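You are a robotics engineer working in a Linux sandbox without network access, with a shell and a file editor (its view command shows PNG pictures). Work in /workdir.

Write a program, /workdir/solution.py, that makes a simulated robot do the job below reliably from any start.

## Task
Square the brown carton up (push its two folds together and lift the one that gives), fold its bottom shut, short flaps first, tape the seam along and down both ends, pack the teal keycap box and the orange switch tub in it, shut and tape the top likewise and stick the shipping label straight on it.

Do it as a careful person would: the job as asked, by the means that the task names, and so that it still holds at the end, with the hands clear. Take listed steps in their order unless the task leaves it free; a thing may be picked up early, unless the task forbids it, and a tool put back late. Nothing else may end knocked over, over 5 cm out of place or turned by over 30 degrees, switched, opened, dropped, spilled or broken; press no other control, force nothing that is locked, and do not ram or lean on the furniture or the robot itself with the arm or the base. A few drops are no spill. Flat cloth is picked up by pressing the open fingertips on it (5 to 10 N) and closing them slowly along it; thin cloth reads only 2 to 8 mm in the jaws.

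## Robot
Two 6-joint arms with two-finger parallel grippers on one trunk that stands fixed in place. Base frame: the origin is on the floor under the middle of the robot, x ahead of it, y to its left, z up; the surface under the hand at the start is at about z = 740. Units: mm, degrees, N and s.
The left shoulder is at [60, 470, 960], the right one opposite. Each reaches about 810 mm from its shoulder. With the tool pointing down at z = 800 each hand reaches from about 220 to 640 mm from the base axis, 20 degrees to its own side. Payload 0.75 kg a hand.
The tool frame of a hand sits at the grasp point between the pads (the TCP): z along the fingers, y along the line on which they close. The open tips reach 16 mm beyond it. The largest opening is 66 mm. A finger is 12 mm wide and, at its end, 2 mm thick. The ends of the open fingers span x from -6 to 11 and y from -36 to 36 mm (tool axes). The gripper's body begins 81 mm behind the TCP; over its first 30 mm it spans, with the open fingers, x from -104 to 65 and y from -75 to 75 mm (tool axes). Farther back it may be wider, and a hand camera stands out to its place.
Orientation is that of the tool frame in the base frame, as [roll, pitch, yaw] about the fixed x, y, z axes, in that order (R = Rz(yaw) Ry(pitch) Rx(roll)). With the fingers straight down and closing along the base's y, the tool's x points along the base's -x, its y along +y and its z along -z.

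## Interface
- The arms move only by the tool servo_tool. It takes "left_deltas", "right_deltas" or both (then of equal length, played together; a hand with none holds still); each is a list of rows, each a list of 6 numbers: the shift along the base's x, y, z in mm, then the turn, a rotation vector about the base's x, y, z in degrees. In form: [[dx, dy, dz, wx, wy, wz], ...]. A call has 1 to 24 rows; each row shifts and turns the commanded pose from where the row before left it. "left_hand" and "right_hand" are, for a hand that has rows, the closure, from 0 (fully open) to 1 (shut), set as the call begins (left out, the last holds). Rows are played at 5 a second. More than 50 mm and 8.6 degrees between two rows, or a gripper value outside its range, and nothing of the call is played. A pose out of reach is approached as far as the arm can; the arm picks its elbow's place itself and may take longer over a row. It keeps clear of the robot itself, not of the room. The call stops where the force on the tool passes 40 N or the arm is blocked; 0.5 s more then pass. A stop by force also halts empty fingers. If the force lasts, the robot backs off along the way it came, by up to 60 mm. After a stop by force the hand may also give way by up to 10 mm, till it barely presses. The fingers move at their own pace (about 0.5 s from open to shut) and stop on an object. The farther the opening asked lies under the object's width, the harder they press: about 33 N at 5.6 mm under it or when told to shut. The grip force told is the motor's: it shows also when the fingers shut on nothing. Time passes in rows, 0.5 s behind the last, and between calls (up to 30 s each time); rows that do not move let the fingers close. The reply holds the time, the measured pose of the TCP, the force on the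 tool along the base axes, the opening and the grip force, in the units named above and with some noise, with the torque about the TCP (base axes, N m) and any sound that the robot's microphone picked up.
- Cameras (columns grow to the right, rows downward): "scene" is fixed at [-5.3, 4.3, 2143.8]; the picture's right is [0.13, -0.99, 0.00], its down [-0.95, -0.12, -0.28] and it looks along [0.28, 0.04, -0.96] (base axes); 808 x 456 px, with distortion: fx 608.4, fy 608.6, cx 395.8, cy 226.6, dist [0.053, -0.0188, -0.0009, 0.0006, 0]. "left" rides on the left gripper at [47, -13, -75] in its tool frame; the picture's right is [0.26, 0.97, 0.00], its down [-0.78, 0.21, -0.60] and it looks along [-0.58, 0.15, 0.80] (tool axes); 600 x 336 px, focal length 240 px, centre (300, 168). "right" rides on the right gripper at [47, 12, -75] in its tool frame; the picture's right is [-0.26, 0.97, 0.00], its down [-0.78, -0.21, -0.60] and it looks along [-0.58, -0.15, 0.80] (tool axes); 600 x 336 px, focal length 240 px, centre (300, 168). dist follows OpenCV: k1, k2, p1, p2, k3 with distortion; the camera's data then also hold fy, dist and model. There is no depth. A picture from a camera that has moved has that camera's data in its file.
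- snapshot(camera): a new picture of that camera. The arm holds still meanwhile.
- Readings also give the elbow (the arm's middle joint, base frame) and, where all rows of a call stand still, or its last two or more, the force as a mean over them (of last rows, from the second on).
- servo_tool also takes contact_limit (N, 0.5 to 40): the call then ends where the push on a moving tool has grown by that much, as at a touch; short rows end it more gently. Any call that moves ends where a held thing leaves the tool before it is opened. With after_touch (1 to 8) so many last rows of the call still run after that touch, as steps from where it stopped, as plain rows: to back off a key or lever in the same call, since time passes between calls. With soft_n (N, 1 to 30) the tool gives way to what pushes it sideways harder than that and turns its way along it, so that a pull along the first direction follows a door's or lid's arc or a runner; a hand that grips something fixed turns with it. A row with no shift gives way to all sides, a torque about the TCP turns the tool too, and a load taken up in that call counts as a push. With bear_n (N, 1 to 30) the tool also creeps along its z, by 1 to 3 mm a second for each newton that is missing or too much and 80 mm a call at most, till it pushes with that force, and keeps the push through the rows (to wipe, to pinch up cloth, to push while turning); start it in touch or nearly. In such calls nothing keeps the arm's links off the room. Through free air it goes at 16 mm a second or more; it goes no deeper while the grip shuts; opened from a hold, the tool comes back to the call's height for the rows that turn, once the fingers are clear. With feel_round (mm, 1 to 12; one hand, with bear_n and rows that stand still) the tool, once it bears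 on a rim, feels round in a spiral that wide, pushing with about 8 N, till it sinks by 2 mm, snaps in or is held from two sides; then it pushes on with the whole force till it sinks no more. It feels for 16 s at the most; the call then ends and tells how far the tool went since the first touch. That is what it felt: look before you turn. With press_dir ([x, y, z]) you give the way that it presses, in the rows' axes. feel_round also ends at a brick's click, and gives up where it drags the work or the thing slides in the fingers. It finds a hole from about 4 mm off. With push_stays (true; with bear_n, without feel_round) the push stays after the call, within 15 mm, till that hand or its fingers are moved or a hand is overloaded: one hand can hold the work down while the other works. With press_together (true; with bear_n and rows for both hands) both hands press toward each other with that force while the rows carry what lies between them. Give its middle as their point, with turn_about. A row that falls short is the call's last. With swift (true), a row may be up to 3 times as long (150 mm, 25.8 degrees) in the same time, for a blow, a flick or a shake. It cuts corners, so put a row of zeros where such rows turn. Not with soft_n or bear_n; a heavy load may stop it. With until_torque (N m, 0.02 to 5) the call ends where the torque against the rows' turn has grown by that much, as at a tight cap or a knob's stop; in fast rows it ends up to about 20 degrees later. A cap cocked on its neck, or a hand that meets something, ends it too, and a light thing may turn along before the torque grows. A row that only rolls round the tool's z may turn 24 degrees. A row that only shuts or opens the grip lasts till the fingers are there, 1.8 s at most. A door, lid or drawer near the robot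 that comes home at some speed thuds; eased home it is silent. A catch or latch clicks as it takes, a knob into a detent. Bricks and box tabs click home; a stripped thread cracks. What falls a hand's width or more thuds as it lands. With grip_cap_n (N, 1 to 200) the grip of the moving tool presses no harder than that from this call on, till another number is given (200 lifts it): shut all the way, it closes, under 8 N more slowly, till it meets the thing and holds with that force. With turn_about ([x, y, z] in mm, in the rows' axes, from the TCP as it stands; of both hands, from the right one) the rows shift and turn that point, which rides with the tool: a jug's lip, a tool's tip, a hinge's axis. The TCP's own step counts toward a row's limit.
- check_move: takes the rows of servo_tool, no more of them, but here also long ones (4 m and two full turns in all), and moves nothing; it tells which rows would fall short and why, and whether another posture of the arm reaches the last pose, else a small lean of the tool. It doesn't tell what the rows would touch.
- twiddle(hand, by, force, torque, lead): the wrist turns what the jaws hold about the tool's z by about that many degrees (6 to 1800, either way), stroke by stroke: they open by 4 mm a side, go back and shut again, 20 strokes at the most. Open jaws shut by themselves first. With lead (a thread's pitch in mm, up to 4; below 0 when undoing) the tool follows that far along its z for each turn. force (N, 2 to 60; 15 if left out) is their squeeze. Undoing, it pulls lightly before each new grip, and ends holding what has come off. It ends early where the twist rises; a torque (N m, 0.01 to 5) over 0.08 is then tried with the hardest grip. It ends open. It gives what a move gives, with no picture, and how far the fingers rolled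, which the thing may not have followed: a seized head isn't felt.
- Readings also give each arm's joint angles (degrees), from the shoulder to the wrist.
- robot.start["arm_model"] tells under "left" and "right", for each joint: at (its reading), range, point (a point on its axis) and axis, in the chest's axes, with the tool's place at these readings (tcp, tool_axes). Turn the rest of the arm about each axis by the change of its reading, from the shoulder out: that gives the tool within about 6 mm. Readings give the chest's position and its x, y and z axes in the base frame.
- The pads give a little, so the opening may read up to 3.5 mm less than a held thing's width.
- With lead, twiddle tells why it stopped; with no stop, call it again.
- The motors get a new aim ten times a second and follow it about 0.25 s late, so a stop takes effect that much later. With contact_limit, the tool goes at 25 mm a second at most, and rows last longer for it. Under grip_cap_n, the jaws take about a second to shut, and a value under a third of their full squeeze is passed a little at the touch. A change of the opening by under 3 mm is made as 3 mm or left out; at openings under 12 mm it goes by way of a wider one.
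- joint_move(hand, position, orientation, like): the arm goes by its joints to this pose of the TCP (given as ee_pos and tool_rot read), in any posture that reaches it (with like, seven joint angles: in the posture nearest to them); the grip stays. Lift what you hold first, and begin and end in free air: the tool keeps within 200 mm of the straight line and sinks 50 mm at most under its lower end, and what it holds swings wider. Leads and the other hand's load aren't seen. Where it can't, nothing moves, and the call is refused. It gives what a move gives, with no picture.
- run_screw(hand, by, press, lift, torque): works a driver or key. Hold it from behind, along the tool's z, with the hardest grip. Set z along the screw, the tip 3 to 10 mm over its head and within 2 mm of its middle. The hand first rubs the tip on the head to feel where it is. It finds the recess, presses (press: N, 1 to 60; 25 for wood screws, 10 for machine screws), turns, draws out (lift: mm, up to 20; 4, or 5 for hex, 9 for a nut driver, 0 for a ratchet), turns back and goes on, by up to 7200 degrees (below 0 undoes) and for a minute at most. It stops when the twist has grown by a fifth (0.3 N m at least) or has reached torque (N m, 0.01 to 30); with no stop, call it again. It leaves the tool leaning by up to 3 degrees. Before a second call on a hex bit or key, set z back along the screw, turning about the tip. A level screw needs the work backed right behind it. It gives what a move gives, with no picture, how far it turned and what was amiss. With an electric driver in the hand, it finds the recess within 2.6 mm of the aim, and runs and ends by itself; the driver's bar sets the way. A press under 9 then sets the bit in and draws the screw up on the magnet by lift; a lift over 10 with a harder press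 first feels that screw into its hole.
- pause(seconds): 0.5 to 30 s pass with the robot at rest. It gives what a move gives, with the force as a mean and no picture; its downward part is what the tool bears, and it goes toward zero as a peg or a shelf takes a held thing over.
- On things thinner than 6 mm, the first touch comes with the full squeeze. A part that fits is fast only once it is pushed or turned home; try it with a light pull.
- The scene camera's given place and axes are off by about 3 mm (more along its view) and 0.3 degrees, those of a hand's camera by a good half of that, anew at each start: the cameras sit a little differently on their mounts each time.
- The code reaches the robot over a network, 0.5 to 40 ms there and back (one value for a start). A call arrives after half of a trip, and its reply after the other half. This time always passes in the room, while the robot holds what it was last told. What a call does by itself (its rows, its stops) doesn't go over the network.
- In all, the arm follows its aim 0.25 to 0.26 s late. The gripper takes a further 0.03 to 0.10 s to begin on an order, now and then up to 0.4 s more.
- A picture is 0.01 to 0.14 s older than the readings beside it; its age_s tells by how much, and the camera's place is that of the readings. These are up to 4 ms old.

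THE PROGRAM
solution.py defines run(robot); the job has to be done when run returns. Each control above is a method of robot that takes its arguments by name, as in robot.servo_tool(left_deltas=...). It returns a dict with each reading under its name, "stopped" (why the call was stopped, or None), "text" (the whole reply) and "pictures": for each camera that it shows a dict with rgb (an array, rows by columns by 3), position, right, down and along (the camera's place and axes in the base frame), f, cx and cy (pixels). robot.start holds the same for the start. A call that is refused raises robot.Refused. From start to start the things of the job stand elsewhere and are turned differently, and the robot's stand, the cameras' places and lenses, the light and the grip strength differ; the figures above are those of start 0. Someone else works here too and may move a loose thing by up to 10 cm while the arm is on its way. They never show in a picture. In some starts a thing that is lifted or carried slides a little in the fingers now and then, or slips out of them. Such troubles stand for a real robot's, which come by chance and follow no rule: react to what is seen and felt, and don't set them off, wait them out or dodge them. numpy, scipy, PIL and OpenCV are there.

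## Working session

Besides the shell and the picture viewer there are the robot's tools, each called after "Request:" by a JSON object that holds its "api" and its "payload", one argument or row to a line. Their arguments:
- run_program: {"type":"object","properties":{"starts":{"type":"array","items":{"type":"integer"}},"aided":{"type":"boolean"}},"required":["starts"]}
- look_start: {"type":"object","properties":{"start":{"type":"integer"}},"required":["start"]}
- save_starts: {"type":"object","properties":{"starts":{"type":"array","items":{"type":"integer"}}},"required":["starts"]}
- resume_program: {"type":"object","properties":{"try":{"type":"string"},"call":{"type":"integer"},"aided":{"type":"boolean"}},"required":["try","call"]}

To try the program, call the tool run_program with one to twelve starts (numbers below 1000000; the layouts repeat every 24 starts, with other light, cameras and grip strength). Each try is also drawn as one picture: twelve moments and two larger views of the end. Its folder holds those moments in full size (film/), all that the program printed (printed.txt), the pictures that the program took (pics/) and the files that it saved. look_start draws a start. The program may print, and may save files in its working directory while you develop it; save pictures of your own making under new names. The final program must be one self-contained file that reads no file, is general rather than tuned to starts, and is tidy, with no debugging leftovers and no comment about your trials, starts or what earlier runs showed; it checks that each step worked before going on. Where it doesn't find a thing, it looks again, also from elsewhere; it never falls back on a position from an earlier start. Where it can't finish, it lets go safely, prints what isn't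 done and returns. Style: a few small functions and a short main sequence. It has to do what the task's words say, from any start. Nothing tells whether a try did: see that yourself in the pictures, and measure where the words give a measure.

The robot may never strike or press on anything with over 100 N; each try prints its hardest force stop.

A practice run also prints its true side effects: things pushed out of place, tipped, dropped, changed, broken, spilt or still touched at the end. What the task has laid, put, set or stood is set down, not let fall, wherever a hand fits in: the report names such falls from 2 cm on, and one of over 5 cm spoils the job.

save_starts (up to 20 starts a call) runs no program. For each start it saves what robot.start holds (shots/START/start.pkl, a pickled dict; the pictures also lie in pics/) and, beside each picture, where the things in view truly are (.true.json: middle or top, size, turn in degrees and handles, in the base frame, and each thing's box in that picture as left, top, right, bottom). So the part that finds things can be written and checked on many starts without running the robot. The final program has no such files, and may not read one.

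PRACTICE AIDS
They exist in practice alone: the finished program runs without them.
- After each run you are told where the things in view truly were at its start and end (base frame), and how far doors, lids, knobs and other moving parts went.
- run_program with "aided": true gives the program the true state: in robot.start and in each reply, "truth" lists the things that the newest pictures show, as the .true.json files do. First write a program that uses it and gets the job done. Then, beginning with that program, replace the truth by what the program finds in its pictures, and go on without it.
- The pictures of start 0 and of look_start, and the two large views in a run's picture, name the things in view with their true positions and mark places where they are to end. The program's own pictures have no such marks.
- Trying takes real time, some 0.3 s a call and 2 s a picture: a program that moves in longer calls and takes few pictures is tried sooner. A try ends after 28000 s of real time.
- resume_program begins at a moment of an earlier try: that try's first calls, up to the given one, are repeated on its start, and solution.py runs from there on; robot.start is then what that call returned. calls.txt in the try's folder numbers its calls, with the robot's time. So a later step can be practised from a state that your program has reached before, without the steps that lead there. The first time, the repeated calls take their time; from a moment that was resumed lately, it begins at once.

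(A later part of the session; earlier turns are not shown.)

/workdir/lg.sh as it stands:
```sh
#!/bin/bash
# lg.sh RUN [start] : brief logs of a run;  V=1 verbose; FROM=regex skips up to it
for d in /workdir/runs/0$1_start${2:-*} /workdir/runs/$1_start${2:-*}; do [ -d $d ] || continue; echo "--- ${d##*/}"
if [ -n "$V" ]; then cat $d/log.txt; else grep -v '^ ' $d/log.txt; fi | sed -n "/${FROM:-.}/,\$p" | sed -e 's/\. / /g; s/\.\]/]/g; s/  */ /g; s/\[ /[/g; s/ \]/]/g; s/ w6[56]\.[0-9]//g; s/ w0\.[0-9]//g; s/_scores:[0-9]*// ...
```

Request:
{"api": "run_program", "payload": {
  "starts": [0,2,3,4,5,6],
  "aided": true
}}

```text
start 0: the program ran to its end; ended at 1252 s after 525 calls; force stops 0; side effects: none; picture: runs/072_start0/film.png
truly, at the start (base frame, mm): teal keycap box middle [318.0, -242.0, 756.0], turned 125.0 degrees; brown carton inside top [330.0, 211.0, 818.0], turned -69.0 degrees; orange switch tub middle [425.0, -81.0, 771.0], turned -147.0 degrees; shipping label middle [541.0, -128.0, 815.0], turned -92.0 degrees; brown carton left wall middle [357.0, 254.0, 748.0], turned to 2.0 degrees (shut 90.0, open 0.0); brown carton back bottom flap middle [342.0, 56.0, 751.0], turned to 0.0 degrees (shut 90.0, open 0.0); brown carton left bottom flap middle [282.0, 225.0, 748.0], turned to 0.0 degrees (shut 90.0, open 0.0); brown carton left top flap middle [431.0, 282.0, 748.0], turned to 0.0 degrees (shut 90.0, open 0.0); brown carton front bottom flap middle [289.0, 196.0, 742.0], turned to 0.0 degrees (shut 90.0, open 0.0); brown carton front top flap middle [446.0, 255.0, 742.0], turned to 0.0 degrees (shut 90.0, open 0.0); brown carton back wall middle [420.0, 85.0, 751.0], turned to 178.0 degrees (shut 90.0, open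 0.0); brown carton back top flap middle [499.0, 115.0, 751.0], turned to 0.0 degrees (shut 90.0, open 0.0); label feeder middle [574.0, -129.0, 777.0], turned -92.0 degrees; blue tape gun middle [443.0, 502.0, 769.0], turned 17.0 degrees; carton leaflet middle [741.0, 226.0, 873.0], turned -94.0 degrees
truly, at the end (base frame, mm): brown carton middle [177.0, 134.0, 857.0], turned -90.0 degrees; teal keycap box middle [324.0, -341.0, 756.0], turned 0.0 degrees; brown carton inside top [253.0, 135.0, 899.0], turned -90.0 degrees; orange switch tub middle [482.0, -341.0, 771.0], turned 170.0 degrees; shipping label middle [541.0, -128.0, 815.0], turned -92.0 degrees; brown carton left bottom flap middle [250.0, 202.0, 910.0], turned to 75.7 degrees (shut 90.0, open 0.0); brown carton front bottom flap middle [174.0, 134.0, 941.0], turned to -0.5 degrees (shut 90.0, open 0.0); brown carton back bottom flap middle [315.0, 129.0, 942.0], turned to 20.6 degrees (shut 90.0, open 0.0); brown carton right bottom flap middle [255.0, 63.0, 901.0], turned to 89.7 degrees (shut 90.0, open 0.0); brown carton right wall middle [254.0, 25.0, 859.0], turned to 87.4 degrees (shut 90.0, open 0.0); brown carton left wall middle [253.0, 239.0, 859.0], turned to 87.4 degrees (shut 90.0, open 0.0); brown carton back wall middle [330.0, 129.0, 861.0], turned to 92.6 degrees (shut 90.0, open 0.0); brown carton right top flap middle [257.0, 25.0, 779.0], turned to -0.1 degrees (shut 90.0, open 0.0); brown carton back top flap middle [333.0, 129.0, 778.0], turned to 0.3 degrees (shut 90.0, open 0.0); label feeder middle [574.0, -129.0, 777.0], turned -92.0 degrees
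truly, parts that move: brown carton left wall turns from 90 (shut) to 0 (open) degrees: 2 at the start, 2 to 97 on the way, 87.4 at the end; brown carton back bottom flap turns from 90 (shut) to 0 (open) degrees: 0 at the start, -2.4 to 41.5 on the way, 20.6 at the end; brown carton left bottom flap turns from 90 (shut) to 0 (open) degrees: 0 at the start, 0 to 131.3 on the way, 75.7 at the end; brown carton left top flap turns from 90 (shut) to 0 (open) degrees: 0 at the start, 0 to 1.7 on the way, 0.8 at the end; brown carton front bottom flap turns from 90 (shut) to 0 (open) degrees: 0 at the start, -3.8 to 0.2 on the way, -0.5 at the end; brown carton front top flap turns from 90 (shut) to 0 (open) degrees: 0 at the start, -2.1 to 7.3 on the way, 1.4 at the end; brown carton back wall turns from 90 (shut) to 0 (open) degrees: 178 at the start, 83 to 178 on the way, 92.6 at the end; brown carton back top flap turns from 90 (shut) to 0 (open) degrees: 0 at the start, -4.7 to 2.5 on the way, 0.3 at the end
the right arm does not reach [319.  22. 941.]: trying again
the right arm does not reach [321.  69. 928.]: trying again
the right arm does not reach [318.  26. 966.]: trying again

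start 2: the program ran to its end; ended at 501 s after 244 calls; force stops 1, the hardest at 40 N; side effects: none; picture: runs/072_start2/film.png
truly, at the start (base frame, mm): teal keycap box middle [480.0, 35.0, 756.0], turned -98.0 degrees; brown carton inside top [590.0, 319.0, 818.0], turned -174.0 degrees; orange switch tub middle [355.0, 76.0, 771.0], turned 87.0 degrees; shipping label middle [604.0, -105.0, 815.0], turned -90.0 degrees; brown carton back bottom flap middle [436.0, 347.0, 751.0], turned to 0.0 degrees (shut 90.0, open 0.0); blue tape gun middle [480.0, 489.0, 769.0], turned 10.0 degrees; brown carton back top flap middle [454.0, 180.0, 751.0], turned to 0.0 degrees (shut 90.0, open 0.0); brown carton back wall middle [445.0, 264.0, 751.0], turned to 178.0 degrees (shut 90.0, open 0.0); label feeder middle [637.0, -105.0, 777.0], turned -90.0 degrees; brown carton front bottom flap middle [585.0, 363.0, 742.0], turned to 0.0 degrees (shut 90.0, open 0.0); brown carton left bottom flap middle [615.0, 363.0, 748.0], turned to 0.0 degrees (shut 90.0, open 0.0); brown carton left wall middle [624.0, 283.0, 748.0], turned to 2.0 degrees (shut 90.0, open 0.0); brown carton front top flap middle [603.0, 197.0, 742.0], turned to 0.0 degrees (shut 90.0, open 0.0); brown carton left top flap middle [633.0, 204.0, 748.0], turned to 0.0 degrees (shut 90.0, open 0.0)
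truly, at the end (base frame, mm): brown carton middle [329.0, 153.0, 861.0], turned -91.0 degrees; teal keycap box middle [421.0, -336.0, 756.0], turned 1.0 degrees; brown carton inside top [406.0, 151.0, 901.0], turned -91.0 degrees; orange switch tub middle [580.0, -335.0, 771.0], turned 42.0 degrees; shipping label middle [604.0, -105.0, 815.0], turned -90.0 degrees; brown carton right bottom flap middle [402.0, 33.0, 941.0], turned to -0.0 degrees (shut 90.0, open 0.0); brown carton front bottom flap middle [327.0, 153.0, 945.0], turned to -3.4 degrees (shut 90.0, open 0.0); brown carton left bottom flap middle [404.0, 225.0, 935.0], turned to 33.5 degrees (shut 90.0, open 0.0); brown carton right wall middle [402.0, 32.0, 861.0], turned to 80.6 degrees (shut 90.0, open 0.0); brown carton back bottom flap middle [481.0, 125.0, 945.0], turned to -1.0 degrees (shut 90.0, open 0.0); brown carton left wall middle [408.0, 246.0, 861.0], turned to 80.6 degrees (shut 90.0, open 0.0); brown carton back wall middle [480.0, 125.0, 861.0], turned to 99.4 degrees (shut 90.0, open 0.0)
truly, parts that move: brown carton back bottom flap turns from 90 (shut) to 0 (open) degrees: 0 at the start, -2.4 to 0 on the way, -1 at the end; brown carton back top flap turns from 90 (shut) to 0 (open) degrees: 0 at the start, 0 to 2.5 on the way, 0.5 at the end; brown carton back wall turns from 90 (shut) to 0 (open) degrees: 178 at the start, 89.4 to 178 on the way, 99.4 at the end; brown carton front bottom flap turns from 90 (shut) to 0 (open) degrees: 0 at the start, -3.7 to 0.1 on the way, -3.4 at the end; brown carton left bottom flap turns from 90 (shut) to 0 (open) degrees: 0 at the start, 0 to 65.6 on the way, 33.5 at the end; brown carton left wall turns from 90 (shut) to 0 (open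) degrees: 2 at the start, 2 to 90.6 on the way, 80.6 at the end; brown carton front top flap turns from 90 (shut) to 0 (open) degrees: 0 at the start, 0 to 1.7 on the way, 0.3 at the end; brown carton left top flap turns from 90 (shut) to 0 (open) degrees: 0 at the start, 0 to 0 on the way, -0 at the end
a move fell short (stopped in row 6 (left hand): the force on the tool passed its limit at 40 N): trying again
the carton is not to be seen standing: trying again
the carton is not to be seen standing: trying again

start 3: the program ran to its end; ended at 1236 s after 542 calls; force stops 0; side effects: none; picture: runs/072_start3/film.png
truly, at the start (base frame, mm): teal keycap box middle [319.0, -69.0, 756.0], turned -81.0 degrees; brown carton inside top [390.0, 281.0, 818.0], turned -114.0 degrees; orange switch tub middle [424.0, -154.0, 771.0], turned -77.0 degrees; shipping label middle [599.0, 20.0, 815.0], turned -110.0 degrees; brown carton left bottom flap middle [366.0, 325.0, 748.0], turned to 0.0 degrees (shut 90.0, open 0.0); brown carton left wall middle [439.0, 292.0, 748.0], turned to 2.0 degrees (shut 90.0, open 0.0); brown carton front bottom flap middle [350.0, 299.0, 742.0], turned to 0.0 degrees (shut 90.0, open 0.0); brown carton left top flap middle [512.0, 260.0, 748.0], turned to 0.0 degrees (shut 90.0, open 0.0); blue tape gun middle [448.0, 527.0, 769.0], turned 15.0 degrees; brown carton front top flap middle [503.0, 231.0, 742.0], turned to 0.0 degrees (shut 90.0, open 0.0); brown carton right wall middle [353.0, 100.0, 744.0], turned to 2.0 degrees (shut 90.0, open 0.0); brown carton back bottom flap middle [289.0, 162.0, 751.0], turned to 0.0 degrees (shut 90.0, open 0.0); brown carton back wall middle [366.0, 128.0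, 751.0], turned to 178.0 degrees (shut 90.0, open 0.0); brown carton back top flap middle [442.0, 94.0, 751.0], turned to 0.0 degrees (shut 90.0, open 0.0); label feeder middle [630.0, 9.0, 777.0], turned -110.0 degrees
truly, at the end (base frame, mm): brown carton middle [226.0, 49.0, 861.0], turned -110.0 degrees; teal keycap box middle [368.0, -340.0, 756.0], turned -89.0 degrees; brown carton inside top [298.0, 22.0, 901.0], turned -110.0 degrees; orange switch tub middle [506.0, -339.0, 771.0], turned -111.0 degrees; shipping label middle [599.0, 20.0, 815.0], turned -110.0 degrees; brown carton front bottom flap middle [225.0, 49.0, 945.0], turned to -0.7 degrees (shut 90.0, open 0.0); brown carton left bottom flap middle [319.0, 85.0, 910.0], turned to 79.2 degrees (shut 90.0, open 0.0); brown carton back bottom flap middle [351.0, -4.0, 941.0], turned to 27.2 degrees (shut 90.0, open 0.0); brown carton right bottom flap middle [274.0, -46.0, 904.0], turned to 88.8 degrees (shut 90.0, open 0.0); brown carton right wall middle [259.0, -81.0, 861.0], turned to 87.4 degrees (shut 90.0, open 0.0); brown carton left wall middle [334.0, 119.0, 861.0], turned to 87.4 degrees (shut 90.0, open 0.0); brown carton right top flap middle [259.0, -80.0, 782.0], turned to 0.9 degrees (shut 90.0, open 0.0); brown carton left top flap middle [334.0, 119.0, 782.0], turned to 0.1 degrees (shut 90.0, open 0.0); brown carton back top flap middle [368.0, -11.0, 778.0], turned to -0.7 degrees (shut 90.0, open 0.0); brown carton front top flap middle [226.0, 49.0, 778.0], turned to 0.8 degrees (shut 90.0, open 0.0)
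truly, parts that move: brown carton left bottom flap turns from 90 (shut) to 0 (open) degrees: 0 at the start, 0 to 129.6 on the way, 79.2 at the end; brown carton left wall turns from 90 (shut) to 0 (open) degrees: 2 at the start, 2 to 91.2 on the way, 87.4 at the end; brown carton front bottom flap turns from 90 (shut) to 0 (open) degrees: 0 at the start, -5.4 to 0.1 on the way, -0.7 at the end; brown carton left top flap turns from 90 (shut) to 0 (open) degrees: 0 at the start, -0.1 to 0.5 on the way, 0.1 at the end; brown carton front top flap turns from 90 (shut) to 0 (open) degrees: 0 at the start, -9 to 7.3 on the way, 0.8 at the end; brown carton right wall turns from 90 (shut) to 0 (open) degrees: 2 at the start, 2 to 91.2 on the way, 87.4 at the end; brown carton back bottom flap turns from 90 (shut) to 0 (open) degrees: 0 at the start, -2.7 to 56.8 on the way, 27.2 at the end; brown carton back wall turns from 90 (shut) to 0 (open) degrees: 178 at the start, 88.8 to 178 on the way, 92.6 at the end
the right arm does not reach [336. -21. 966.]: trying again
the right arm does not reach [332.  32. 926.]: trying again
the right arm does not reach [334.  64. 926.]: trying again

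start 4: the program ran to its end; ended at 1479 s after 624 calls; force stops 0; side effects: none; picture: runs/072_start4/film.png
truly, at the start (base frame, mm): teal keycap box middle [411.0, -232.0, 756.0], turned -144.0 degrees; brown carton inside top [414.0, 258.0, 818.0], turned -54.0 degrees; orange switch tub middle [457.0, -50.0, 771.0], turned 177.0 degrees; shipping label middle [634.0, -122.0, 815.0], turned -101.0 degrees; brown carton left bottom flap middle [363.0, 259.0, 748.0], turned to 0.0 degrees (shut 90.0, open 0.0); brown carton left wall middle [428.0, 306.0, 748.0], turned to 2.0 degrees (shut 90.0, open 0.0); brown carton front bottom flap middle [378.0, 232.0, 742.0], turned to 0.0 degrees (shut 90.0, open 0.0); brown carton left top flap middle [493.0, 353.0, 748.0], turned to 0.0 degrees (shut 90.0, open 0.0); brown carton front top flap middle [513.0, 331.0, 742.0], turned to 0.0 degrees (shut 90.0, open 0.0); brown carton back bottom flap middle [466.0, 111.0, 751.0], turned to 0.0 degrees (shut 90.0, open 0.0); brown carton back wall middle [534.0, 160.0, 751.0], turned to 178.0 degrees (shut 90.0, open 0.0); brown carton back top flap middle [602.0, 209.0, 751.0], turned to 0.0 degrees (shut 90.0, open 0.0); blue tape gun middle [504.0, 537.0, 769.0], turned 11.0 degrees
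truly, at the end (base frame, mm): brown carton middle [355.0, 85.0, 861.0], turned -147.0 degrees; teal keycap box middle [420.0, -340.0, 756.0], turned 179.0 degrees; brown carton inside top [396.0, 20.0, 901.0], turned -147.0 degrees; orange switch tub middle [581.0, -338.0, 771.0], turned 117.0 degrees; shipping label middle [634.0, -122.0, 815.0], turned -101.0 degrees; brown carton front bottom flap middle [370.0, 61.0, 933.0], turned to 47.9 degrees (shut 90.0, open 0.0); sticker roll middle [416.0, -500.0, 752.0], turned 90.0 degrees; brown carton left bottom flap middle [450.0, 57.0, 904.0], turned to 88.7 degrees (shut 90.0, open 0.0); brown carton back bottom flap middle [416.0, -22.0, 930.0], turned to 52.9 degrees (shut 90.0, open 0.0); brown carton right bottom flap middle [336.0, -20.0, 904.0], turned to 88.8 degrees (shut 90.0, open 0.0); brown carton left wall middle [483.0, 76.0, 861.0], turned to 87.4 degrees (shut 90.0, open 0.0); brown carton right wall middle [303.0, -39.0, 861.0], turned to 87.4 degrees (shut 90.0, open 0.0); brown carton back wall middle [432.0, -48.0, 861.0], turned to 92.6 degrees (shut 90.0, open 0.0); brown carton front top flap middle [353.0, 88.0, 778.0], turned to -5.3 degrees (shut 90.0, open 0.0); blue tape gun middle [300.0, 113.0, 766.0], turned 65.0 degrees; brown carton left top flap middle [483.0, 76.0, 781.0], turned to 1.3 degrees (shut 90.0, open 0.0)
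truly, parts that move: brown carton left bottom flap turns from 90 (shut) to 0 (open) degrees: 0 at the start, 0 to 135.7 on the way, 88.7 at the end; brown carton left wall turns from 90 (shut) to 0 (open) degrees: 2 at the start, 2 to 97.4 on the way, 87.4 at the end; brown carton front bottom flap turns from 90 (shut) to 0 (open) degrees: 0 at the start, -10.5 to 90.3 on the way, 47.9 at the end; brown carton left top flap turns from 90 (shut) to 0 (open) degrees: 0 at the start, -0.8 to 3 on the way, 1.3 at the end; brown carton front top flap turns from 90 (shut) to 0 (open) degrees: 0 at the start, -21.5 to 10.1 on the way, -5.3 at the end; brown carton back bottom flap turns from 90 (shut) to 0 (open) degrees: 0 at the start, -1.6 to 90.3 on the way, 52.9 at the end; brown carton back wall turns from 90 (shut) to 0 (open) degrees: 178 at the start, 82.6 to 178 on the way, 92.6 at the end; brown carton back top flap turns from 90 (shut) to 0 (open) degrees: 0 at the start, -3.8 to 19.1 on the way, 7.1 at the end
the carton is not to be seen standing: trying again
the carton is not to be seen standing: trying again
the long flaps do not fold over the short ones: trying again
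the robot refused a move: it found no way there; nothing moved: trying again
the carton does not go where it is to be taped: trying again

start 5: the program did not end by itself; ended at 333 s after 205 calls; force stops 0; side effects: parcel front bottom is still touched; picture: runs/072_start5/film.png
truly, at the start (base frame, mm): teal keycap box middle [340.0, -69.0, 756.0], turned 139.0 degrees; brown carton inside top [442.0, 386.0, 818.0], turned -120.0 degrees; orange switch tub middle [363.0, 65.0, 771.0], turned 155.0 degrees; shipping label middle [546.0, 20.0, 815.0], turned -103.0 degrees; brown carton left bottom flap middle [422.0, 433.0, 748.0], turned to 0.0 degrees (shut 90.0, open 0.0); brown carton front bottom flap middle [404.0, 409.0, 742.0], turned to 0.0 degrees (shut 90.0, open 0.0); brown carton right wall middle [385.0, 211.0, 744.0], turned to 2.0 degrees (shut 90.0, open 0.0); brown carton left wall middle [491.0, 392.0, 748.0], turned to 2.0 degrees (shut 90.0, open 0.0); brown carton right top flap middle [454.0, 171.0, 744.0], turned to -0.0 degrees (shut 90.0, open 0.0); brown carton right bottom flap middle [316.0, 252.0, 744.0], turned to -0.0 degrees (shut 90.0, open 0.0); brown carton back bottom flap middle [328.0, 280.0, 751.0], turned to 0.0 degrees (shut 90.0, open 0.0); blue tape gun middle [438.0, 599.0, 769.0], turned 14.0 degrees; brown carton back wall middle [400.0, 237.0, 751.0], turned to 178.0 degrees (shut 90.0, open 0.0); brown carton back top flap middle [472.0, 195.0, 751.0], turned to 0.0 degrees (shut 90.0, open 0.0); label feeder middle [578.0, 13.0, 777.0], turned -103.0 degrees; brown carton left top flap middle [560.0, 352.0, 748.0], turned to 0.0 degrees (shut 90.0, open 0.0)
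truly, at the end (base frame, mm): brown carton middle [305.0, 180.0, 791.0], turned -108.0 degrees; brown carton inside top [302.0, 181.0, 877.0], turned -108.0 degrees; orange switch tub middle [477.0, -345.0, 771.0], turned 109.0 degrees; shipping label middle [546.0, 20.0, 815.0], turned -103.0 degrees; brown carton back bottom flap middle [284.0, 150.0, 962.0], turned to -0.9 degrees (shut 90.0, open 0.0); brown carton left bottom flap middle [291.0, 260.0, 887.0], turned to 28.0 degrees (shut 90.0, open 0.0); brown carton right bottom flap middle [228.0, 74.0, 892.0], turned to -0.1 degrees (shut 90.0, open 0.0); brown carton back wall middle [355.0, 127.0, 925.0], turned to 103.8 degrees (shut 90.0, open 0.0); brown carton right wall middle [297.0, 52.0, 858.0], turned to 76.2 degrees (shut 90.0, open 0.0); brown carton left wall middle [363.0, 255.0, 859.0], turned to 76.2 degrees (shut 90.0, open 0.0); brown carton front bottom flap middle [232.0, 204.0, 824.0], turned to -4.7 degrees (shut 90.0, open 0.0); brown carton back top flap middle [427.0, 103.0, 889.0], turned to 0.0 degrees (shut 90.0, open 0.0); brown carton right top flap middle [366.0, 30.0, 823.0], turned to 0.5 degrees (shut 90.0, open 0.0); brown carton left top flap middle [431.0, 232.0, 824.0], turned to 1.0 degrees (shut 90.0, open 0.0)
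truly, parts that move: brown carton left bottom flap turns from 90 (shut) to 0 (open) degrees: 0 at the start, 0 to 60.3 on the way, 28 at the end; brown carton front bottom flap turns from 90 (shut) to 0 (open) degrees: 0 at the start, -5 to 0.1 on the way, -4.7 at the end; brown carton right wall turns from 90 (shut) to 0 (open) degrees: 2 at the start, 2 to 96.6 on the way, 76.2 at the end; brown carton left wall turns from 90 (shut) to 0 (open) degrees: 2 at the start, 2 to 96.6 on the way, 76.2 at the end; brown carton right top flap turns from 90 (shut) to 0 (open) degrees: -0 at the start, -0 to 0.5 on the way, 0.5 at the end; brown carton right bottom flap turns from 90 (shut) to 0 (open) degrees: -0 at the start, -0.1 to -0 on the way, -0.1 at the end; brown carton back bottom flap turns from 90 (shut) to 0 (open) degrees: 0 at the start, -1.4 to 0.6 on the way, -0.9 at the end; brown carton back wall turns from 90 (shut) to 0 (open) degrees: 178 at the start, 83.4 to 178 on the way, 103.8 at the end
a move fell short (stopped in row 4 (right hand): the held thing left the tool): trying again

start 6: the program ran to its end; ended at 1104 s after 495 calls; force stops 0; side effects: none; picture: runs/072_start6/film.png
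truly, at the start (base frame, mm): teal keycap box middle [399.0, -127.0, 756.0], turned -76.0 degrees; brown carton inside top [302.0, 359.0, 818.0], turned -73.0 degrees; orange switch tub middle [393.0, 6.0, 771.0], turned -75.0 degrees; shipping label middle [556.0, 65.0, 815.0], turned -102.0 degrees; brown carton right bottom flap middle [317.0, 175.0, 744.0], turned to -0.0 degrees (shut 90.0, open 0.0); brown carton back bottom flap middle [304.0, 203.0, 751.0], turned to 0.0 degrees (shut 90.0, open 0.0); brown carton back wall middle [384.0, 228.0, 751.0], turned to 178.0 degrees (shut 90.0, open 0.0); brown carton left top flap middle [407.0, 423.0, 748.0], turned to 0.0 degrees (shut 90.0, open 0.0); brown carton front top flap middle [419.0, 396.0, 742.0], turned to 0.0 degrees (shut 90.0, open 0.0); brown carton left wall middle [330.0, 399.0, 748.0], turned to 2.0 degrees (shut 90.0, open 0.0); label feeder middle [589.0, 58.0, 777.0], turned -102.0 degrees; brown carton back top flap middle [464.0, 253.0, 751.0], turned to 0.0 degrees (shut 90.0, open 0.0); blue tape gun middle [419.0, 613.0, 769.0], turned 11.0 degrees; brown carton left bottom flap middle [254.0, 376.0, 748.0], turned to 0.0 degrees (shut 90.0, open 0.0); brown carton front bottom flap middle [259.0, 346.0, 742.0], turned to 0.0 degrees (shut 90.0, open 0.0); carton leaflet middle [757.0, 372.0, 873.0], turned -94.0 degrees
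truly, at the end (base frame, mm): brown carton middle [347.0, 19.0, 861.0], turned -155.0 degrees; teal keycap box middle [316.0, -322.0, 756.0], turned 179.0 degrees; brown carton inside top [379.0, -51.0, 901.0], turned -155.0 degrees; orange switch tub middle [479.0, -341.0, 771.0], turned -119.0 degrees; shipping label middle [557.0, 65.0, 815.0], turned -102.0 degrees; brown carton front bottom flap middle [359.0, -7.0, 933.0], turned to 47.9 degrees (shut 90.0, open 0.0); sticker roll middle [316.0, -400.0, 752.0], turned 90.0 degrees; brown carton left bottom flap middle [439.0, -22.0, 904.0], turned to 88.3 degrees (shut 90.0, open 0.0); teal t-shirt middle [500.0, -655.0, 742.0], its own corners (two of the hem, then the upper outer ends) [[231.0, -486.0, 742.0], [250.0, -850.0, 743.0], [641.0, -922.0, 743.0], [612.0, -374.0, 743.0]], the middle of its top edge [724.0, -643.0, 742.0], 100% lying open; brown carton back bottom flap middle [395.0, -97.0, 932.0], turned to 49.4 degrees (shut 90.0, open 0.0); brown carton right bottom flap middle [315.0, -82.0, 904.0], turned to 88.4 degrees (shut 90.0, open 0.0); brown carton left wall middle [474.0, -7.0, 861.0], turned to 88.1 degrees (shut 90.0, open 0.0); blue tape gun middle [299.0, 103.0, 767.0], turned 54.0 degrees; badge tub middle [296.0, -905.0, 760.0], turned -90.0 degrees; brown carton front top flap middle [347.0, 19.0, 778.0], turned to -0.0 degrees (shut 90.0, open 0.0); brown carton right wall middle [280.0, -97.0, 861.0], turned to 88.1 degrees (shut 90.0, open 0.0)
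truly, parts that move: brown carton right bottom flap turns from 90 (shut) to 0 (open) degrees: -0 at the start, -0.1 to 127.4 on the way, 88.4 at the end; brown carton back bottom flap turns from 90 (shut) to 0 (open) degrees: 0 at the start, -2 to 90.3 on the way, 49.4 at the end; brown carton back wall turns from 90 (shut) to 0 (open) degrees: 178 at the start, 89.6 to 178 on the way, 91.9 at the end; brown carton left top flap turns from 90 (shut) to 0 (open) degrees: 0 at the start, 0 to 2.3 on the way, 1.3 at the end; brown carton front top flap turns from 90 (shut) to 0 (open) degrees: 0 at the start, -4.9 to 3.7 on the way, -0 at the end; brown carton left wall turns from 90 (shut) to 0 (open) degrees: 2 at the start, 2 to 90.4 on the way, 88.1 at the end; brown carton back top flap turns from 90 (shut) to 0 (open) degrees: 0 at the start, -1.4 to 18.8 on the way, 7.8 at the end; brown carton left bottom flap turns from 90 (shut) to 0 (open) degrees: 0 at the start, 0 to 130.8 on the way, 88.3 at the end
the right arm does not reach [315.  47. 941.]: trying again
the long flaps do not fold over the short ones: trying again
the robot refused a move: it found no way there; nothing moved: trying again
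```

```bash
cd /workdir; for s in 0 2 4 5 6; do W=150 ./lg.sh 72 $s | grep -v "^find\|^fold miss\|^furn\|^gain\|^slide\|^site squ\|== surv\|== clear" | head -${N:-14}; done; ./lg.sh 72 6 | tail -12 | cut -c1-170
```

```text
--- 072_start0
carton #174 P31 q0.27 [363 143 82 8 33 -1 1 -3] true [363 146 83 8 32 -2 0 -1]
== square_up call 175 t 268 cpu 29
carton #190 P34 q0.33 [367 150 84 2 90 -3 69 -3] true [367 151 84 2 89 -1 69 -1]
site taping [356 35] 31 [5, 8, 20, 17, 1, 20] score -2 here -1009
carton #202 P37 q0.31 [358 37 32 4 91 -1 69 -1] true [357 38 31 3 89 -1 69 -1]
site taping [356 35] 31 [5, 8, 20, 17, 1, 20] score -2 here -5
MOVED brown carton ([301.0, 105.0, 861.0], 216) [267.0, 100.0, 861.0] #217 start_long_flaps:1471 [array([102, -88, 109], dtype=int32), array([-66, -16
MOVED brown carton back wall ([389.0, -21.0, 862.0], 216) [347.0, -31.0, 861.0] #217 start_long_flaps:1471 [array([14, 37, 108], dtype=int32), array([
carton #226 P40 q0.27 [299 54 42 2 77 -2 87 22] true [299 54 41 2 75 -1 88 20]
plan start_long_flaps:1467 l 3
MOVED brown carton ([244.0, 125.0, 861.0], 243) [218.0, 141.0, 861.0] #244 start_long_flaps:1472 [array([103, -66, 83], dtype=int32), array([-51, -184
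MOVED brown carton back wall ([355.0, 19.0, 863.0], 243) [355.0, 72.0, 861.0] #244 start_long_flaps:1472 [array([-7, 39, 81], dtype=int32), array([-16
carton #252 P43 q0.29 [283 110 69 2 77 -2 89 22] true [282 112 69 3 76 -1 88 21]
--- 072_start2
plan stand_up:1353 l -3
TROUBLE square_up a move fell short (stopped in row 6 (left hand): the force on the tool passed its limit at 40 N #187 [('square_up', 1373), ('stand_u
carton #199 P33 q0.13 [411 137 -91 9 85 -11 90 92] true [405 133 -92 9 -0 -1 34 -3]
carton #205 P36 q0.15 [408 144 -92 10 88 79 90 4] true [405 133 -92 9 -0 -1 34 -3]
TROUBLE square_up the carton is not to be seen standing #205 [('observe', 995)]
carton #215 P39 q0.13 [411 147 -92 8 89 92 92 86] true [405 133 -92 9 -0 -1 34 -3]
carton #221 P42 q0.11 [416 145 -90 8 87 82 89 90] true [405 133 -92 9 -0 -1 34 -3]
TROUBLE square_up the carton is not to be seen standing #221 [('observe', 995)]
carton #231 P45 q0.15 [411 145 -92 7 89 -12 90 91] true [405 133 -92 9 -0 -1 34 -3]
carton #237 P48 q0.12 [485 346 -116 0 85 89 89 85] true [405 133 -92 9 -0 -1 34 -3]
TROUBLE square_up the carton is not to be seen standing #237 [('observe', 995)]
TROUBLE run the carton is not to be seen standing #241 [('run', 2032), ('observe', 995)]
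--- 072_start4
carton #205 P37 q0.30 [422 130 78 12 27 -4 0 -3] true [421 130 77 10 26 -2 -0 -1]
== square_up call 206 t 320 cpu 39
carton #221 P40 q0.36 [426 135 76 2 71 -3 87 -2] true [425 135 76 2 72 -1 88 -1]
site taping [406 5] 23 [16, 16, 20, 16, 11, 20] score -1 here -1008
carton #233 P43 q0.32 [408 8 24 4 74 -2 86 1] true [407 7 23 3 71 -1 88 -1]
site taping [408.2 8.1] 24 [17, 14, 20, 16, 8, 20] score -1 here -1
plan start_long_flaps:1467 l -7
MOVED brown carton ([356.0, 86.0, 861.0], 246) [299.0, 84.0, 861.0] #247 start_long_flaps:1471 [array([87, -106, 109], dtype=int32), array([-83, -155,
MOVED brown carton back wall ([421.0, -53.0, 861.0], 246) [360.0, -56.0, 861.0] #247 start_long_flaps:1471 [array([22, 32, 109], dtype=int32), array([
carton #256 P46 q0.34 [330 24 34 3 74 -1 87 17] true [330 23 34 2 73 -1 88 17]
plan start_long_flaps:1467 l 1
carton #282 P49 q0.17 [300 39 54 1 76 -11 90 38] true [302 43 53 3 0 -1 88 22]
carton #288 P52 q0.23 [295 42 52 3 75 -8 89 27] true [302 43 53 3 0 -1 88 21]
--- 072_start5
TROUBLE set_aside a move fell short (stopped in row 4 (right hand): the held thing left the tool) #80 [('set_aside', 1165), ('carry', 1128)]
carton #199 P35 q0.12 [333 166 73 20 37 -3 -31 2] 
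--- 072_start6
carton #187 P33 q0.29 [367 141 84 9 35 -2 0 -3] true [367 141 84 8 33 -3 -0 -1]
== square_up call 188 t 288 cpu 33
carton #203 P36 q0.34 [370 146 84 2 72 -1 85 -3] true [370 146 84 2 72 -1 86 -1]
site taping [368 5] 27 [0, 15, 20, 17, 7, 20] score -1 here -1009
carton #215 P39 q0.33 [369 9 27 3 73 -1 84 -2] true [369 7 27 2 71 -1 86 -1]
site taping [368 5] 27 [0, 15, 20, 17, 7, 20] score -1 here -2
plan start_long_flaps:1467 l -9
MOVED brown carton ([317.0, 84.0, 861.0], 227) [275.0, 84.0, 861.0] #228 start_long_flaps:1471 [array([89, -100, 107], dtype=int32), array([-79, -158,
MOVED brown carton back wall ([392.0, -51.0, 861.0], 227) [343.0, -54.0, 861.0] #228 start_long_flaps:1471 [array([14, 34, 107], dtype=int32), array([
carton #237 P42 q0.32 [303 28 39 4 73 0 85 16] true [303 27 38 2 73 -1 88 17]
plan start_long_flaps:1467 l -1
MOVED brown carton back wall ([352.0, -17.0, 863.0], 253) [357.0, 15.0, 861.0] #254 start_long_flaps:1472 [array([-9, 45, 80], dtype=int32), array([-1
carton #262 P45 q0.32 [294 72 58 3 79 1 87 23] true [293 71 57 2 78 -1 89 24]
carton #456 P78 q0.25 [351 -9 57 -4 88 48 84 46] true [349 -7 60 3 89 48 89 44]
site taping [368 5] 27 [0, 15, 20, 17, 7, 20] score -1 here -1004
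carton #468 P81 q0.34 [363 25 27 4 88 51 84 51] true [364 25 27 2 89 48 89 49]
site taping [368 5] 27 [0, 15, 20, 17, 7, 20] score -1 here -5
== fold_flaps call 469 t 1021 cpu 246
find tape gun m0.60 q0.37 [412 616] 10 err [-1.7 2.3] -0.4
TROUBLE tape_seam the robot refused a move: it found no way there; nothing moved #485 [('tape_seam', 1732), ('take_gun', 1615)]
MOVED brown carton ([334.0, 94.0, 861.0], 488) [347.0, 19.0, 861.0] #489 observe:989 [array([2, 103, 294], dtype=int32), array([-62, -662, 208], dtype=int32)]
carton #494 P86 q0.36 [376 -51 25 4 89 48 86 51] true [375 -51 25 2 88 48 88 49]
CRASH Traceback (most recent call last):
KeyError: 'tape gun'
```

```bash
cd /workdir; wc -l s2/*.py; cat mk.sh; cat s2/a_geom.py s2/b_arm.py
```

```text
   176 s2/a_geom.py
   176 s2/b_arm.py
   148 s2/c_plan.py
   183 s2/d_cam.py
   312 s2/e_see.py
   532 s2/f_job.py
   353 s2/g_tape.py
    27 s2/h_main.py
   132 s2/z_dev.py
  2039 total
#!/bin/bash
# mk.sh [last step | experiment file] : build a development solution.py
cd /workdir; cat s2/[a-z]_*.py > solution.py
case "$1" in [0-9]*) echo "LAST = $1" >> solution.py;; ?*) cat "$1" >> solution.py;; esac; python3 -c "import solution"
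"""Square a carton up, shut and tape its bottom, pack it, shut and tape its top and label it.

Lengths are in mm, angles in degrees and forces in N. A pose is a 4 x 4 matrix in the base frame; most of the
geometry also takes stacks of them.
"""
import collections
import itertools

import cv2
import numpy as np
from scipy.optimize import least_squares
from scipy.spatial.transform import Rotation

TABLE = 740.0
UP = np.array([0.0, 0.0, 1.0])


class Failed(Exception):
    """A step did not work."""


# ---------------------------------------------------------------- geometry

def vec(*values):
    return np.stack(np.broadcast_arrays(*values), -1).astype(float)


def norm(v):
    return np.linalg.norm(v, axis=-1)


def unit(v):
    return np.asarray(v, float) / np.expand_dims(norm(v), -1)


def sin(degrees):
    return np.sin(np.radians(degrees))


def cos(degrees):
    return np.cos(np.radians(degrees))


def arccos(value):
    return np.degrees(np.arccos(np.clip(value, -1, 1)))


def bearing(x, y):
    return np.degrees(np.arctan2(y, x))


def wrap(degrees, period=360):
    return (degrees + period / 2) % period - period / 2


def rot_about(axis, angle):
    R, i, j = np.zeros(np.shape(angle) + (3, 3)), (axis + 1) % 3, (axis + 2) % 3
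    R[..., axis, axis] = 1
    R[..., i, i] = R[..., j, j] = cos(angle)
    R[..., j, i], R[..., i, j] = sin(angle), -sin(angle)
    return R


def rot_x(angle):
    return rot_about(0, angle)


def rot_y(angle):
    return rot_about(1, angle)


def rot_z(angle):
    return rot_about(2, angle)


def rot(vector):
    return Rotation.from_rotvec(np.array(vector, float), degrees=True).as_matrix()


def pose(position=(0, 0, 0), axes=np.eye(3)):
    T = np.zeros(np.broadcast_shapes(np.shape(position)[:-1], axes.shape[:-2]) + (4, 4))
    T[..., :3, :3], T[..., :3, 3], T[..., 3, 3] = axes, position, 1
    return T


def level(x, y, yaw, z=TABLE):
    return pose(vec(x, y, z), rot_z(yaw))


def origin(T):
    return T[..., :3, 3]


def yaw_of(T):
    return bearing(T[..., 0, 0], T[..., 1, 0])


def inverse(T):
    return np.linalg.inv(T)


def apply(T, points):
    """Points given in the frame T, in the frame that T is given in."""
    stacked = T.ndim > 2 and np.ndim(points) > 1
    return np.asarray(points, float) @ T[..., :3, :3].swapaxes(-1, -2) + (T[..., None, :3, 3] if stacked else origin(T))


def shifted(T, by):
    return pose(origin(T) + by, T[..., :3, :3])


def raised(T, by):
    return shifted(T, np.multiply.outer(by, UP))


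def aim(along, closing):
    """Tool axes with the fingers along one direction and closing near another."""
    z = unit(along)
    x = unit(np.cross(closing, z))
    return np.stack([x, np.cross(z, x), z], -1)


def difference(a, b):
    """The row that leads from pose a to pose b."""
    return np.r_[origin(b) - origin(a), Rotation.from_matrix(b[:3, :3] @ a[:3, :3].T).as_rotvec(degrees=True)]


def stepped(T, row):
    return pose(origin(T) + row[..., :3], rot(row[..., 3:]) @ T[:3, :3])


def combinations(*ranges):
    """Every combination of some values, as one array for each range."""
    return [values.ravel() for values in np.meshgrid(*ranges, indexing="ij")]


# ---------------------------------------------------------------- the arms' kinematics

UPPER_ARM, FOREARM, HAND = vec(59.55, 0, 300), 300.0, 199.8
LOWEST, HIGHEST = vec(-175, -104, 16, -175, -105, -175), vec(175, 70, 178, 175, 126, 175)


def shoulder(side):
    return vec(60, 470 * side, 960)


def chain(side, q):
    """Elbow, wrist and tool pose at the joint angles q."""
    q = np.moveaxis(q, -1, 0)
    R = rot_z(-side * q[0]) @ rot_y(q[1])
    elbow = shoulder(side) + R @ UPPER_ARM
    R = R @ rot_y(q[2])
    wrist = elbow + FOREARM * R[..., 2]
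    R = R @ rot_z(-side * q[3]) @ rot_y(q[4]) @ rot_z(-side * q[5])
    return elbow, wrist, pose(wrist + HAND * R[..., 2], R)


def forward(side, q):
    return chain(side, q)[2]


def joints(side, T, flipped=False):
    """Joint angles for a tool pose, with the wrist bent the usual way or flipped."""
    x, y, z = np.moveaxis(apply(T, (0, 0, -HAND)) - shoulder(side), -1, 0)
    upper, reach, lean = norm(UPPER_ARM), norm(vec(x, y, z)), bearing(z, np.hypot(x, y))
    lift = lean - arccos((upper ** 2 + reach ** 2 - FOREARM ** 2) / (2 * upper * reach)) - bearing(*UPPER_ARM[::-2])
    dip = lean + arccos((FOREARM ** 2 + reach ** 2 - upper ** 2) / (2 * FOREARM * reach))
    M = (rot_z(bearing(x, y)) @ rot_y(dip)).swapaxes(-1, -2) @ T[..., :3, :3]
    sign = -1 if flipped else 1
    return vec(-side * bearing(x, y), lift, dip - lift, -side * bearing(sign * M[..., 0, 2], sign * M[..., 1, 2]),
               sign * arccos(M[..., 2, 2]), -side * bearing(-sign * M[..., 2, 0], sign * M[..., 2, 1]))


def room(q):
    """How many degrees the joints are from their ends and from a straight wrist."""
    return np.minimum(np.minimum(q - LOWEST, HIGHEST - q).min(-1), np.abs(q[..., 4]) - 12)


# ---------------------------------------------------------------- moving the soft arms

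SAG = vec(.8, .16, .165, .6, .3, 3.2)  # degrees that a joint yields per N m
PLAY = vec(.25, .08, .32, .22, .15, .28)  # degrees that friction holds a joint back
PLAY_BY_LOAD = vec(0, .08, .055, 0, .05, 0)
OPEN = 66


def camera_pose(data):
    u, _, vt = np.linalg.svd(np.stack([data["right"], data["down"], data["along"]], 1))
    return pose(data["position"], u @ vt)


class Arm:
    """One arm: its readings, its calibration, what it holds and what it was last told."""

    def __init__(self, name, side, reply):
        self.name, self.side = name, side
        self.offsets, self.mount = np.zeros(6), np.eye(4)
        self.trim, self.lean = np.zeros(6), np.zeros(6)
        self.push, self.adrift = np.zeros(3), False
        self.hold()
        self.read(reply)
        self.aim = self.q
        self.command = self.command_for(self.q)
        self.eye = inverse(self.reading) @ camera_pose(reply["pictures"][name])

    def hold(self, spheres=(), weight=0.0, weight_at=(0, 0, 0), push_at=(0, 0, 0)):
        """Note what the hand holds: its shape, its weight and where it pushes with it (tool frame)."""
        self.held, self.weight, self.weight_at, self.push_at = np.reshape(spheres, (-1, 4)), weight, weight_at, push_at

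    def read(self, reply):
        axes = Rotation.from_euler("xyz", reply[self.name + "_tool_rot"], degrees=True).as_matrix()
        self.reading = pose(reply[self.name + "_ee_pos"], axes)
        self.q = joints(self.side, self.reading, reply[self.name + "_joint angles"][5] < 0)
        self.opening = reply[self.name + "_grip_width"]

    @property
    def pose(self):
        return forward(self.side, self.q + self.offsets)

    @property
    def posture(self):
        return self.aim + self.offsets

    @property
    def target(self):
        return forward(self.side, self.posture)

    def joints(self, T):
        return joints(self.side, T, self.aim[4] < 0)

    def torques(self, q):
        """The torques that the arm's weight, its load and its push put on the joints."""
        elbow, wrist, T = chain(self.side, q + np.array([-np.eye(6), np.eye(6)]) / 2)
        lifting = (7.6 * elbow + 8.1 * wrist + 4.4 * origin(T) + self.weight * apply(T, self.weight_at)) @ UP
        before, after = lifting + apply(T, self.push_at) @ self.push
        return (before - after) / 1000 / np.radians(1)

    def command_for(self, q):
        """The pose to command so that the joints come to read q."""
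        self.lean = np.clip(self.lean + (q - self.aim) / 0.3, -1, 1)
        self.aim, torques = q, self.torques(q)
        return forward(self.side, q - SAG * torques + (PLAY + PLAY_BY_LOAD * np.abs(torques)) * self.lean + self.trim)

    def leg(self, T, by_joints, count):
        """Evenly spaced postures on the way to the pose T."""
        if room(self.joints(T)) < min(0, room(self.posture) - 1):
            log(self.joints(T))  # DEV
            raise Failed(f"the {self.name} arm does not reach {origin(T).round()}")
        shares = np.linspace(0, 1, count + 1)[:, None]
        if by_joints:
            return self.posture + (self.joints(T) - self.posture) * shares
        return self.joints(stepped(self.target, difference(self.target, T) * shares))

    def rows_needed(self, T, push, by_joints, step, turn):
        poses = forward(self.side, self.leg(T, by_joints, 6))
        parts = 6 * np.array([difference(a, b) for a, b in zip(poses, poses[1:])])
        return int(max(norm(parts[:, :3]).max() / step, norm(parts[:, 3:]).max() / turn, norm(push - self.push) / 4) + .99)

    def commands(self, T, push, by_joints, count):
        found = []
        for q, self.push in zip(self.leg(T, by_joints, count)[1:], np.linspace(self.push, push, count + 1)[1:]):
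            found.append(self.command_for(q - self.offsets))
        return found


class Rig:
    """Both arms, and what is known of the table. All poses given to it are true poses."""

    def __init__(self, robot):
        self.robot = robot
        self.left, self.right = self.arms = Arm("left", 1, robot.start), Arm("right", -1, robot.start)
        self.scene_mount, self.gains = np.eye(4), {}
        self.edge, self.furniture, self.clutter, self.places, self.carton = None, [], None, {}, None
        self.heard = ""

    def other(self, arm):
        return self.right if arm is self.left else self.left

    def ask(self, control, **arguments):
        try:
            reply = getattr(self.robot, control)(**arguments)
        except self.robot.Refused as refusal:
            raise Failed(f"the robot refused a move: {refusal}")
        for arm in self.arms:
            arm.read(reply)
        self.heard += reply["text"].partition("heard:")[2].partition("\n")[0]
        note(self, reply, arguments)  # DEV
        return reply

    def wait(self, seconds=0.5):
        self.ask("pause", seconds=seconds)

    def play(self, commands, grips=None, batch=24):
        """Send lists of commanded poses, one pose a row."""
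        hands = {arm.name + "_hand": 1 - opening / OPEN for arm, opening in (grips or {}).items()}
        for first in range(0, len(next(iter(commands.values()))), batch):
            rows = {arm: rows_between([arm.command] + poses[first:first + batch]) for arm, poses in commands.items()}
            reply = self.ask("servo_tool", **{arm.name + "_deltas": rows[arm].tolist() for arm in rows}, **hands)
            if reply["stopped"] or "out of reach" in reply["text"]:
                for arm in rows:
                    arm.command, arm.aim, arm.push, arm.adrift = arm.reading, arm.q, np.zeros(3), True
                raise Failed(f"a move fell short ({(reply['stopped'] or 'out of reach').split(';')[0].split(' (the')[0]})")
            for arm in rows:
                for row in rows[arm]:
                    arm.command = stepped(arm.command, row)

    def follow(self, paths, step=25.0, turn=5.0, by_joints=False, **options):
        """Lead the arms through their lists of poses, in straight lines or by their joints.

        A pose may come paired with the force that the tool is to exert there."""
        commands = {arm: [] for arm in paths}
        before = {arm: (arm.aim, arm.push) for arm in paths}
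        try:
            for goals in zip(*paths.values()):
                goals = {arm: goal if isinstance(goal, tuple) else (goal, np.zeros(3)) for arm, goal in zip(paths, goals)}
                count = max(1, *(arm.rows_needed(*goal, by_joints, step, turn) for arm, goal in goals.items()))
                for arm, goal in goals.items():
                    commands[arm] += arm.commands(*goal, by_joints, count)
        except Failed:
            for arm in paths:
                arm.aim, arm.push = before[arm]
            raise
        self.play(commands, **options)

    def move(self, targets, **options):
        self.follow({arm: [goal] for arm, goal in targets.items()}, **options)

    def grip(self, openings):
        self.play({arm: [arm.command] for arm in openings}, openings)

    def settle(self, *arms):
        """In free air, trim the commands until the tools are at their targets."""
        for _ in range(3):
            off = [arm for arm in arms if norm(difference(arm.pose, arm.target) * [1, 1, 1, 1.5, 1.5, 1.5]) > 1.2]
            for arm in off:
                error = np.where(np.abs(arm.aim - arm.q) > 0.08, arm.aim - arm.q, 0)
                arm.lean, arm.trim = np.where(error, np.sign(error), arm.lean), np.clip(arm.trim + error, -1.2, 1.2)
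            if off:
                self.play({arm: [arm.command_for(arm.aim)] for arm in off})

    def jump(self, arm, posture):
        """Have the robot itself go to a nearby posture. This passes a straight wrist, and finds the command again after a stop."""
        aim, command = arm.aim, arm.command_for(posture - arm.offsets)
        arm.aim = aim
        self.ask("joint_move", hand=arm.name, position=origin(command).tolist(), like=np.insert(posture, 2, 0).tolist(),
                 orientation=Rotation.from_matrix(command[:3, :3]).as_euler("xyz", True).tolist())
        arm.aim, arm.command, arm.adrift = posture - arm.offsets, command, False


def rows_between(poses):
    rows = np.array([difference(a, b) for a, b in zip(poses, poses[1:])])
    return np.round(rows / np.maximum(1, np.maximum(norm(rows[:, :3]) / 49.5, norm(rows[:, 3:]) / 8.5))[:, None], 3)
```

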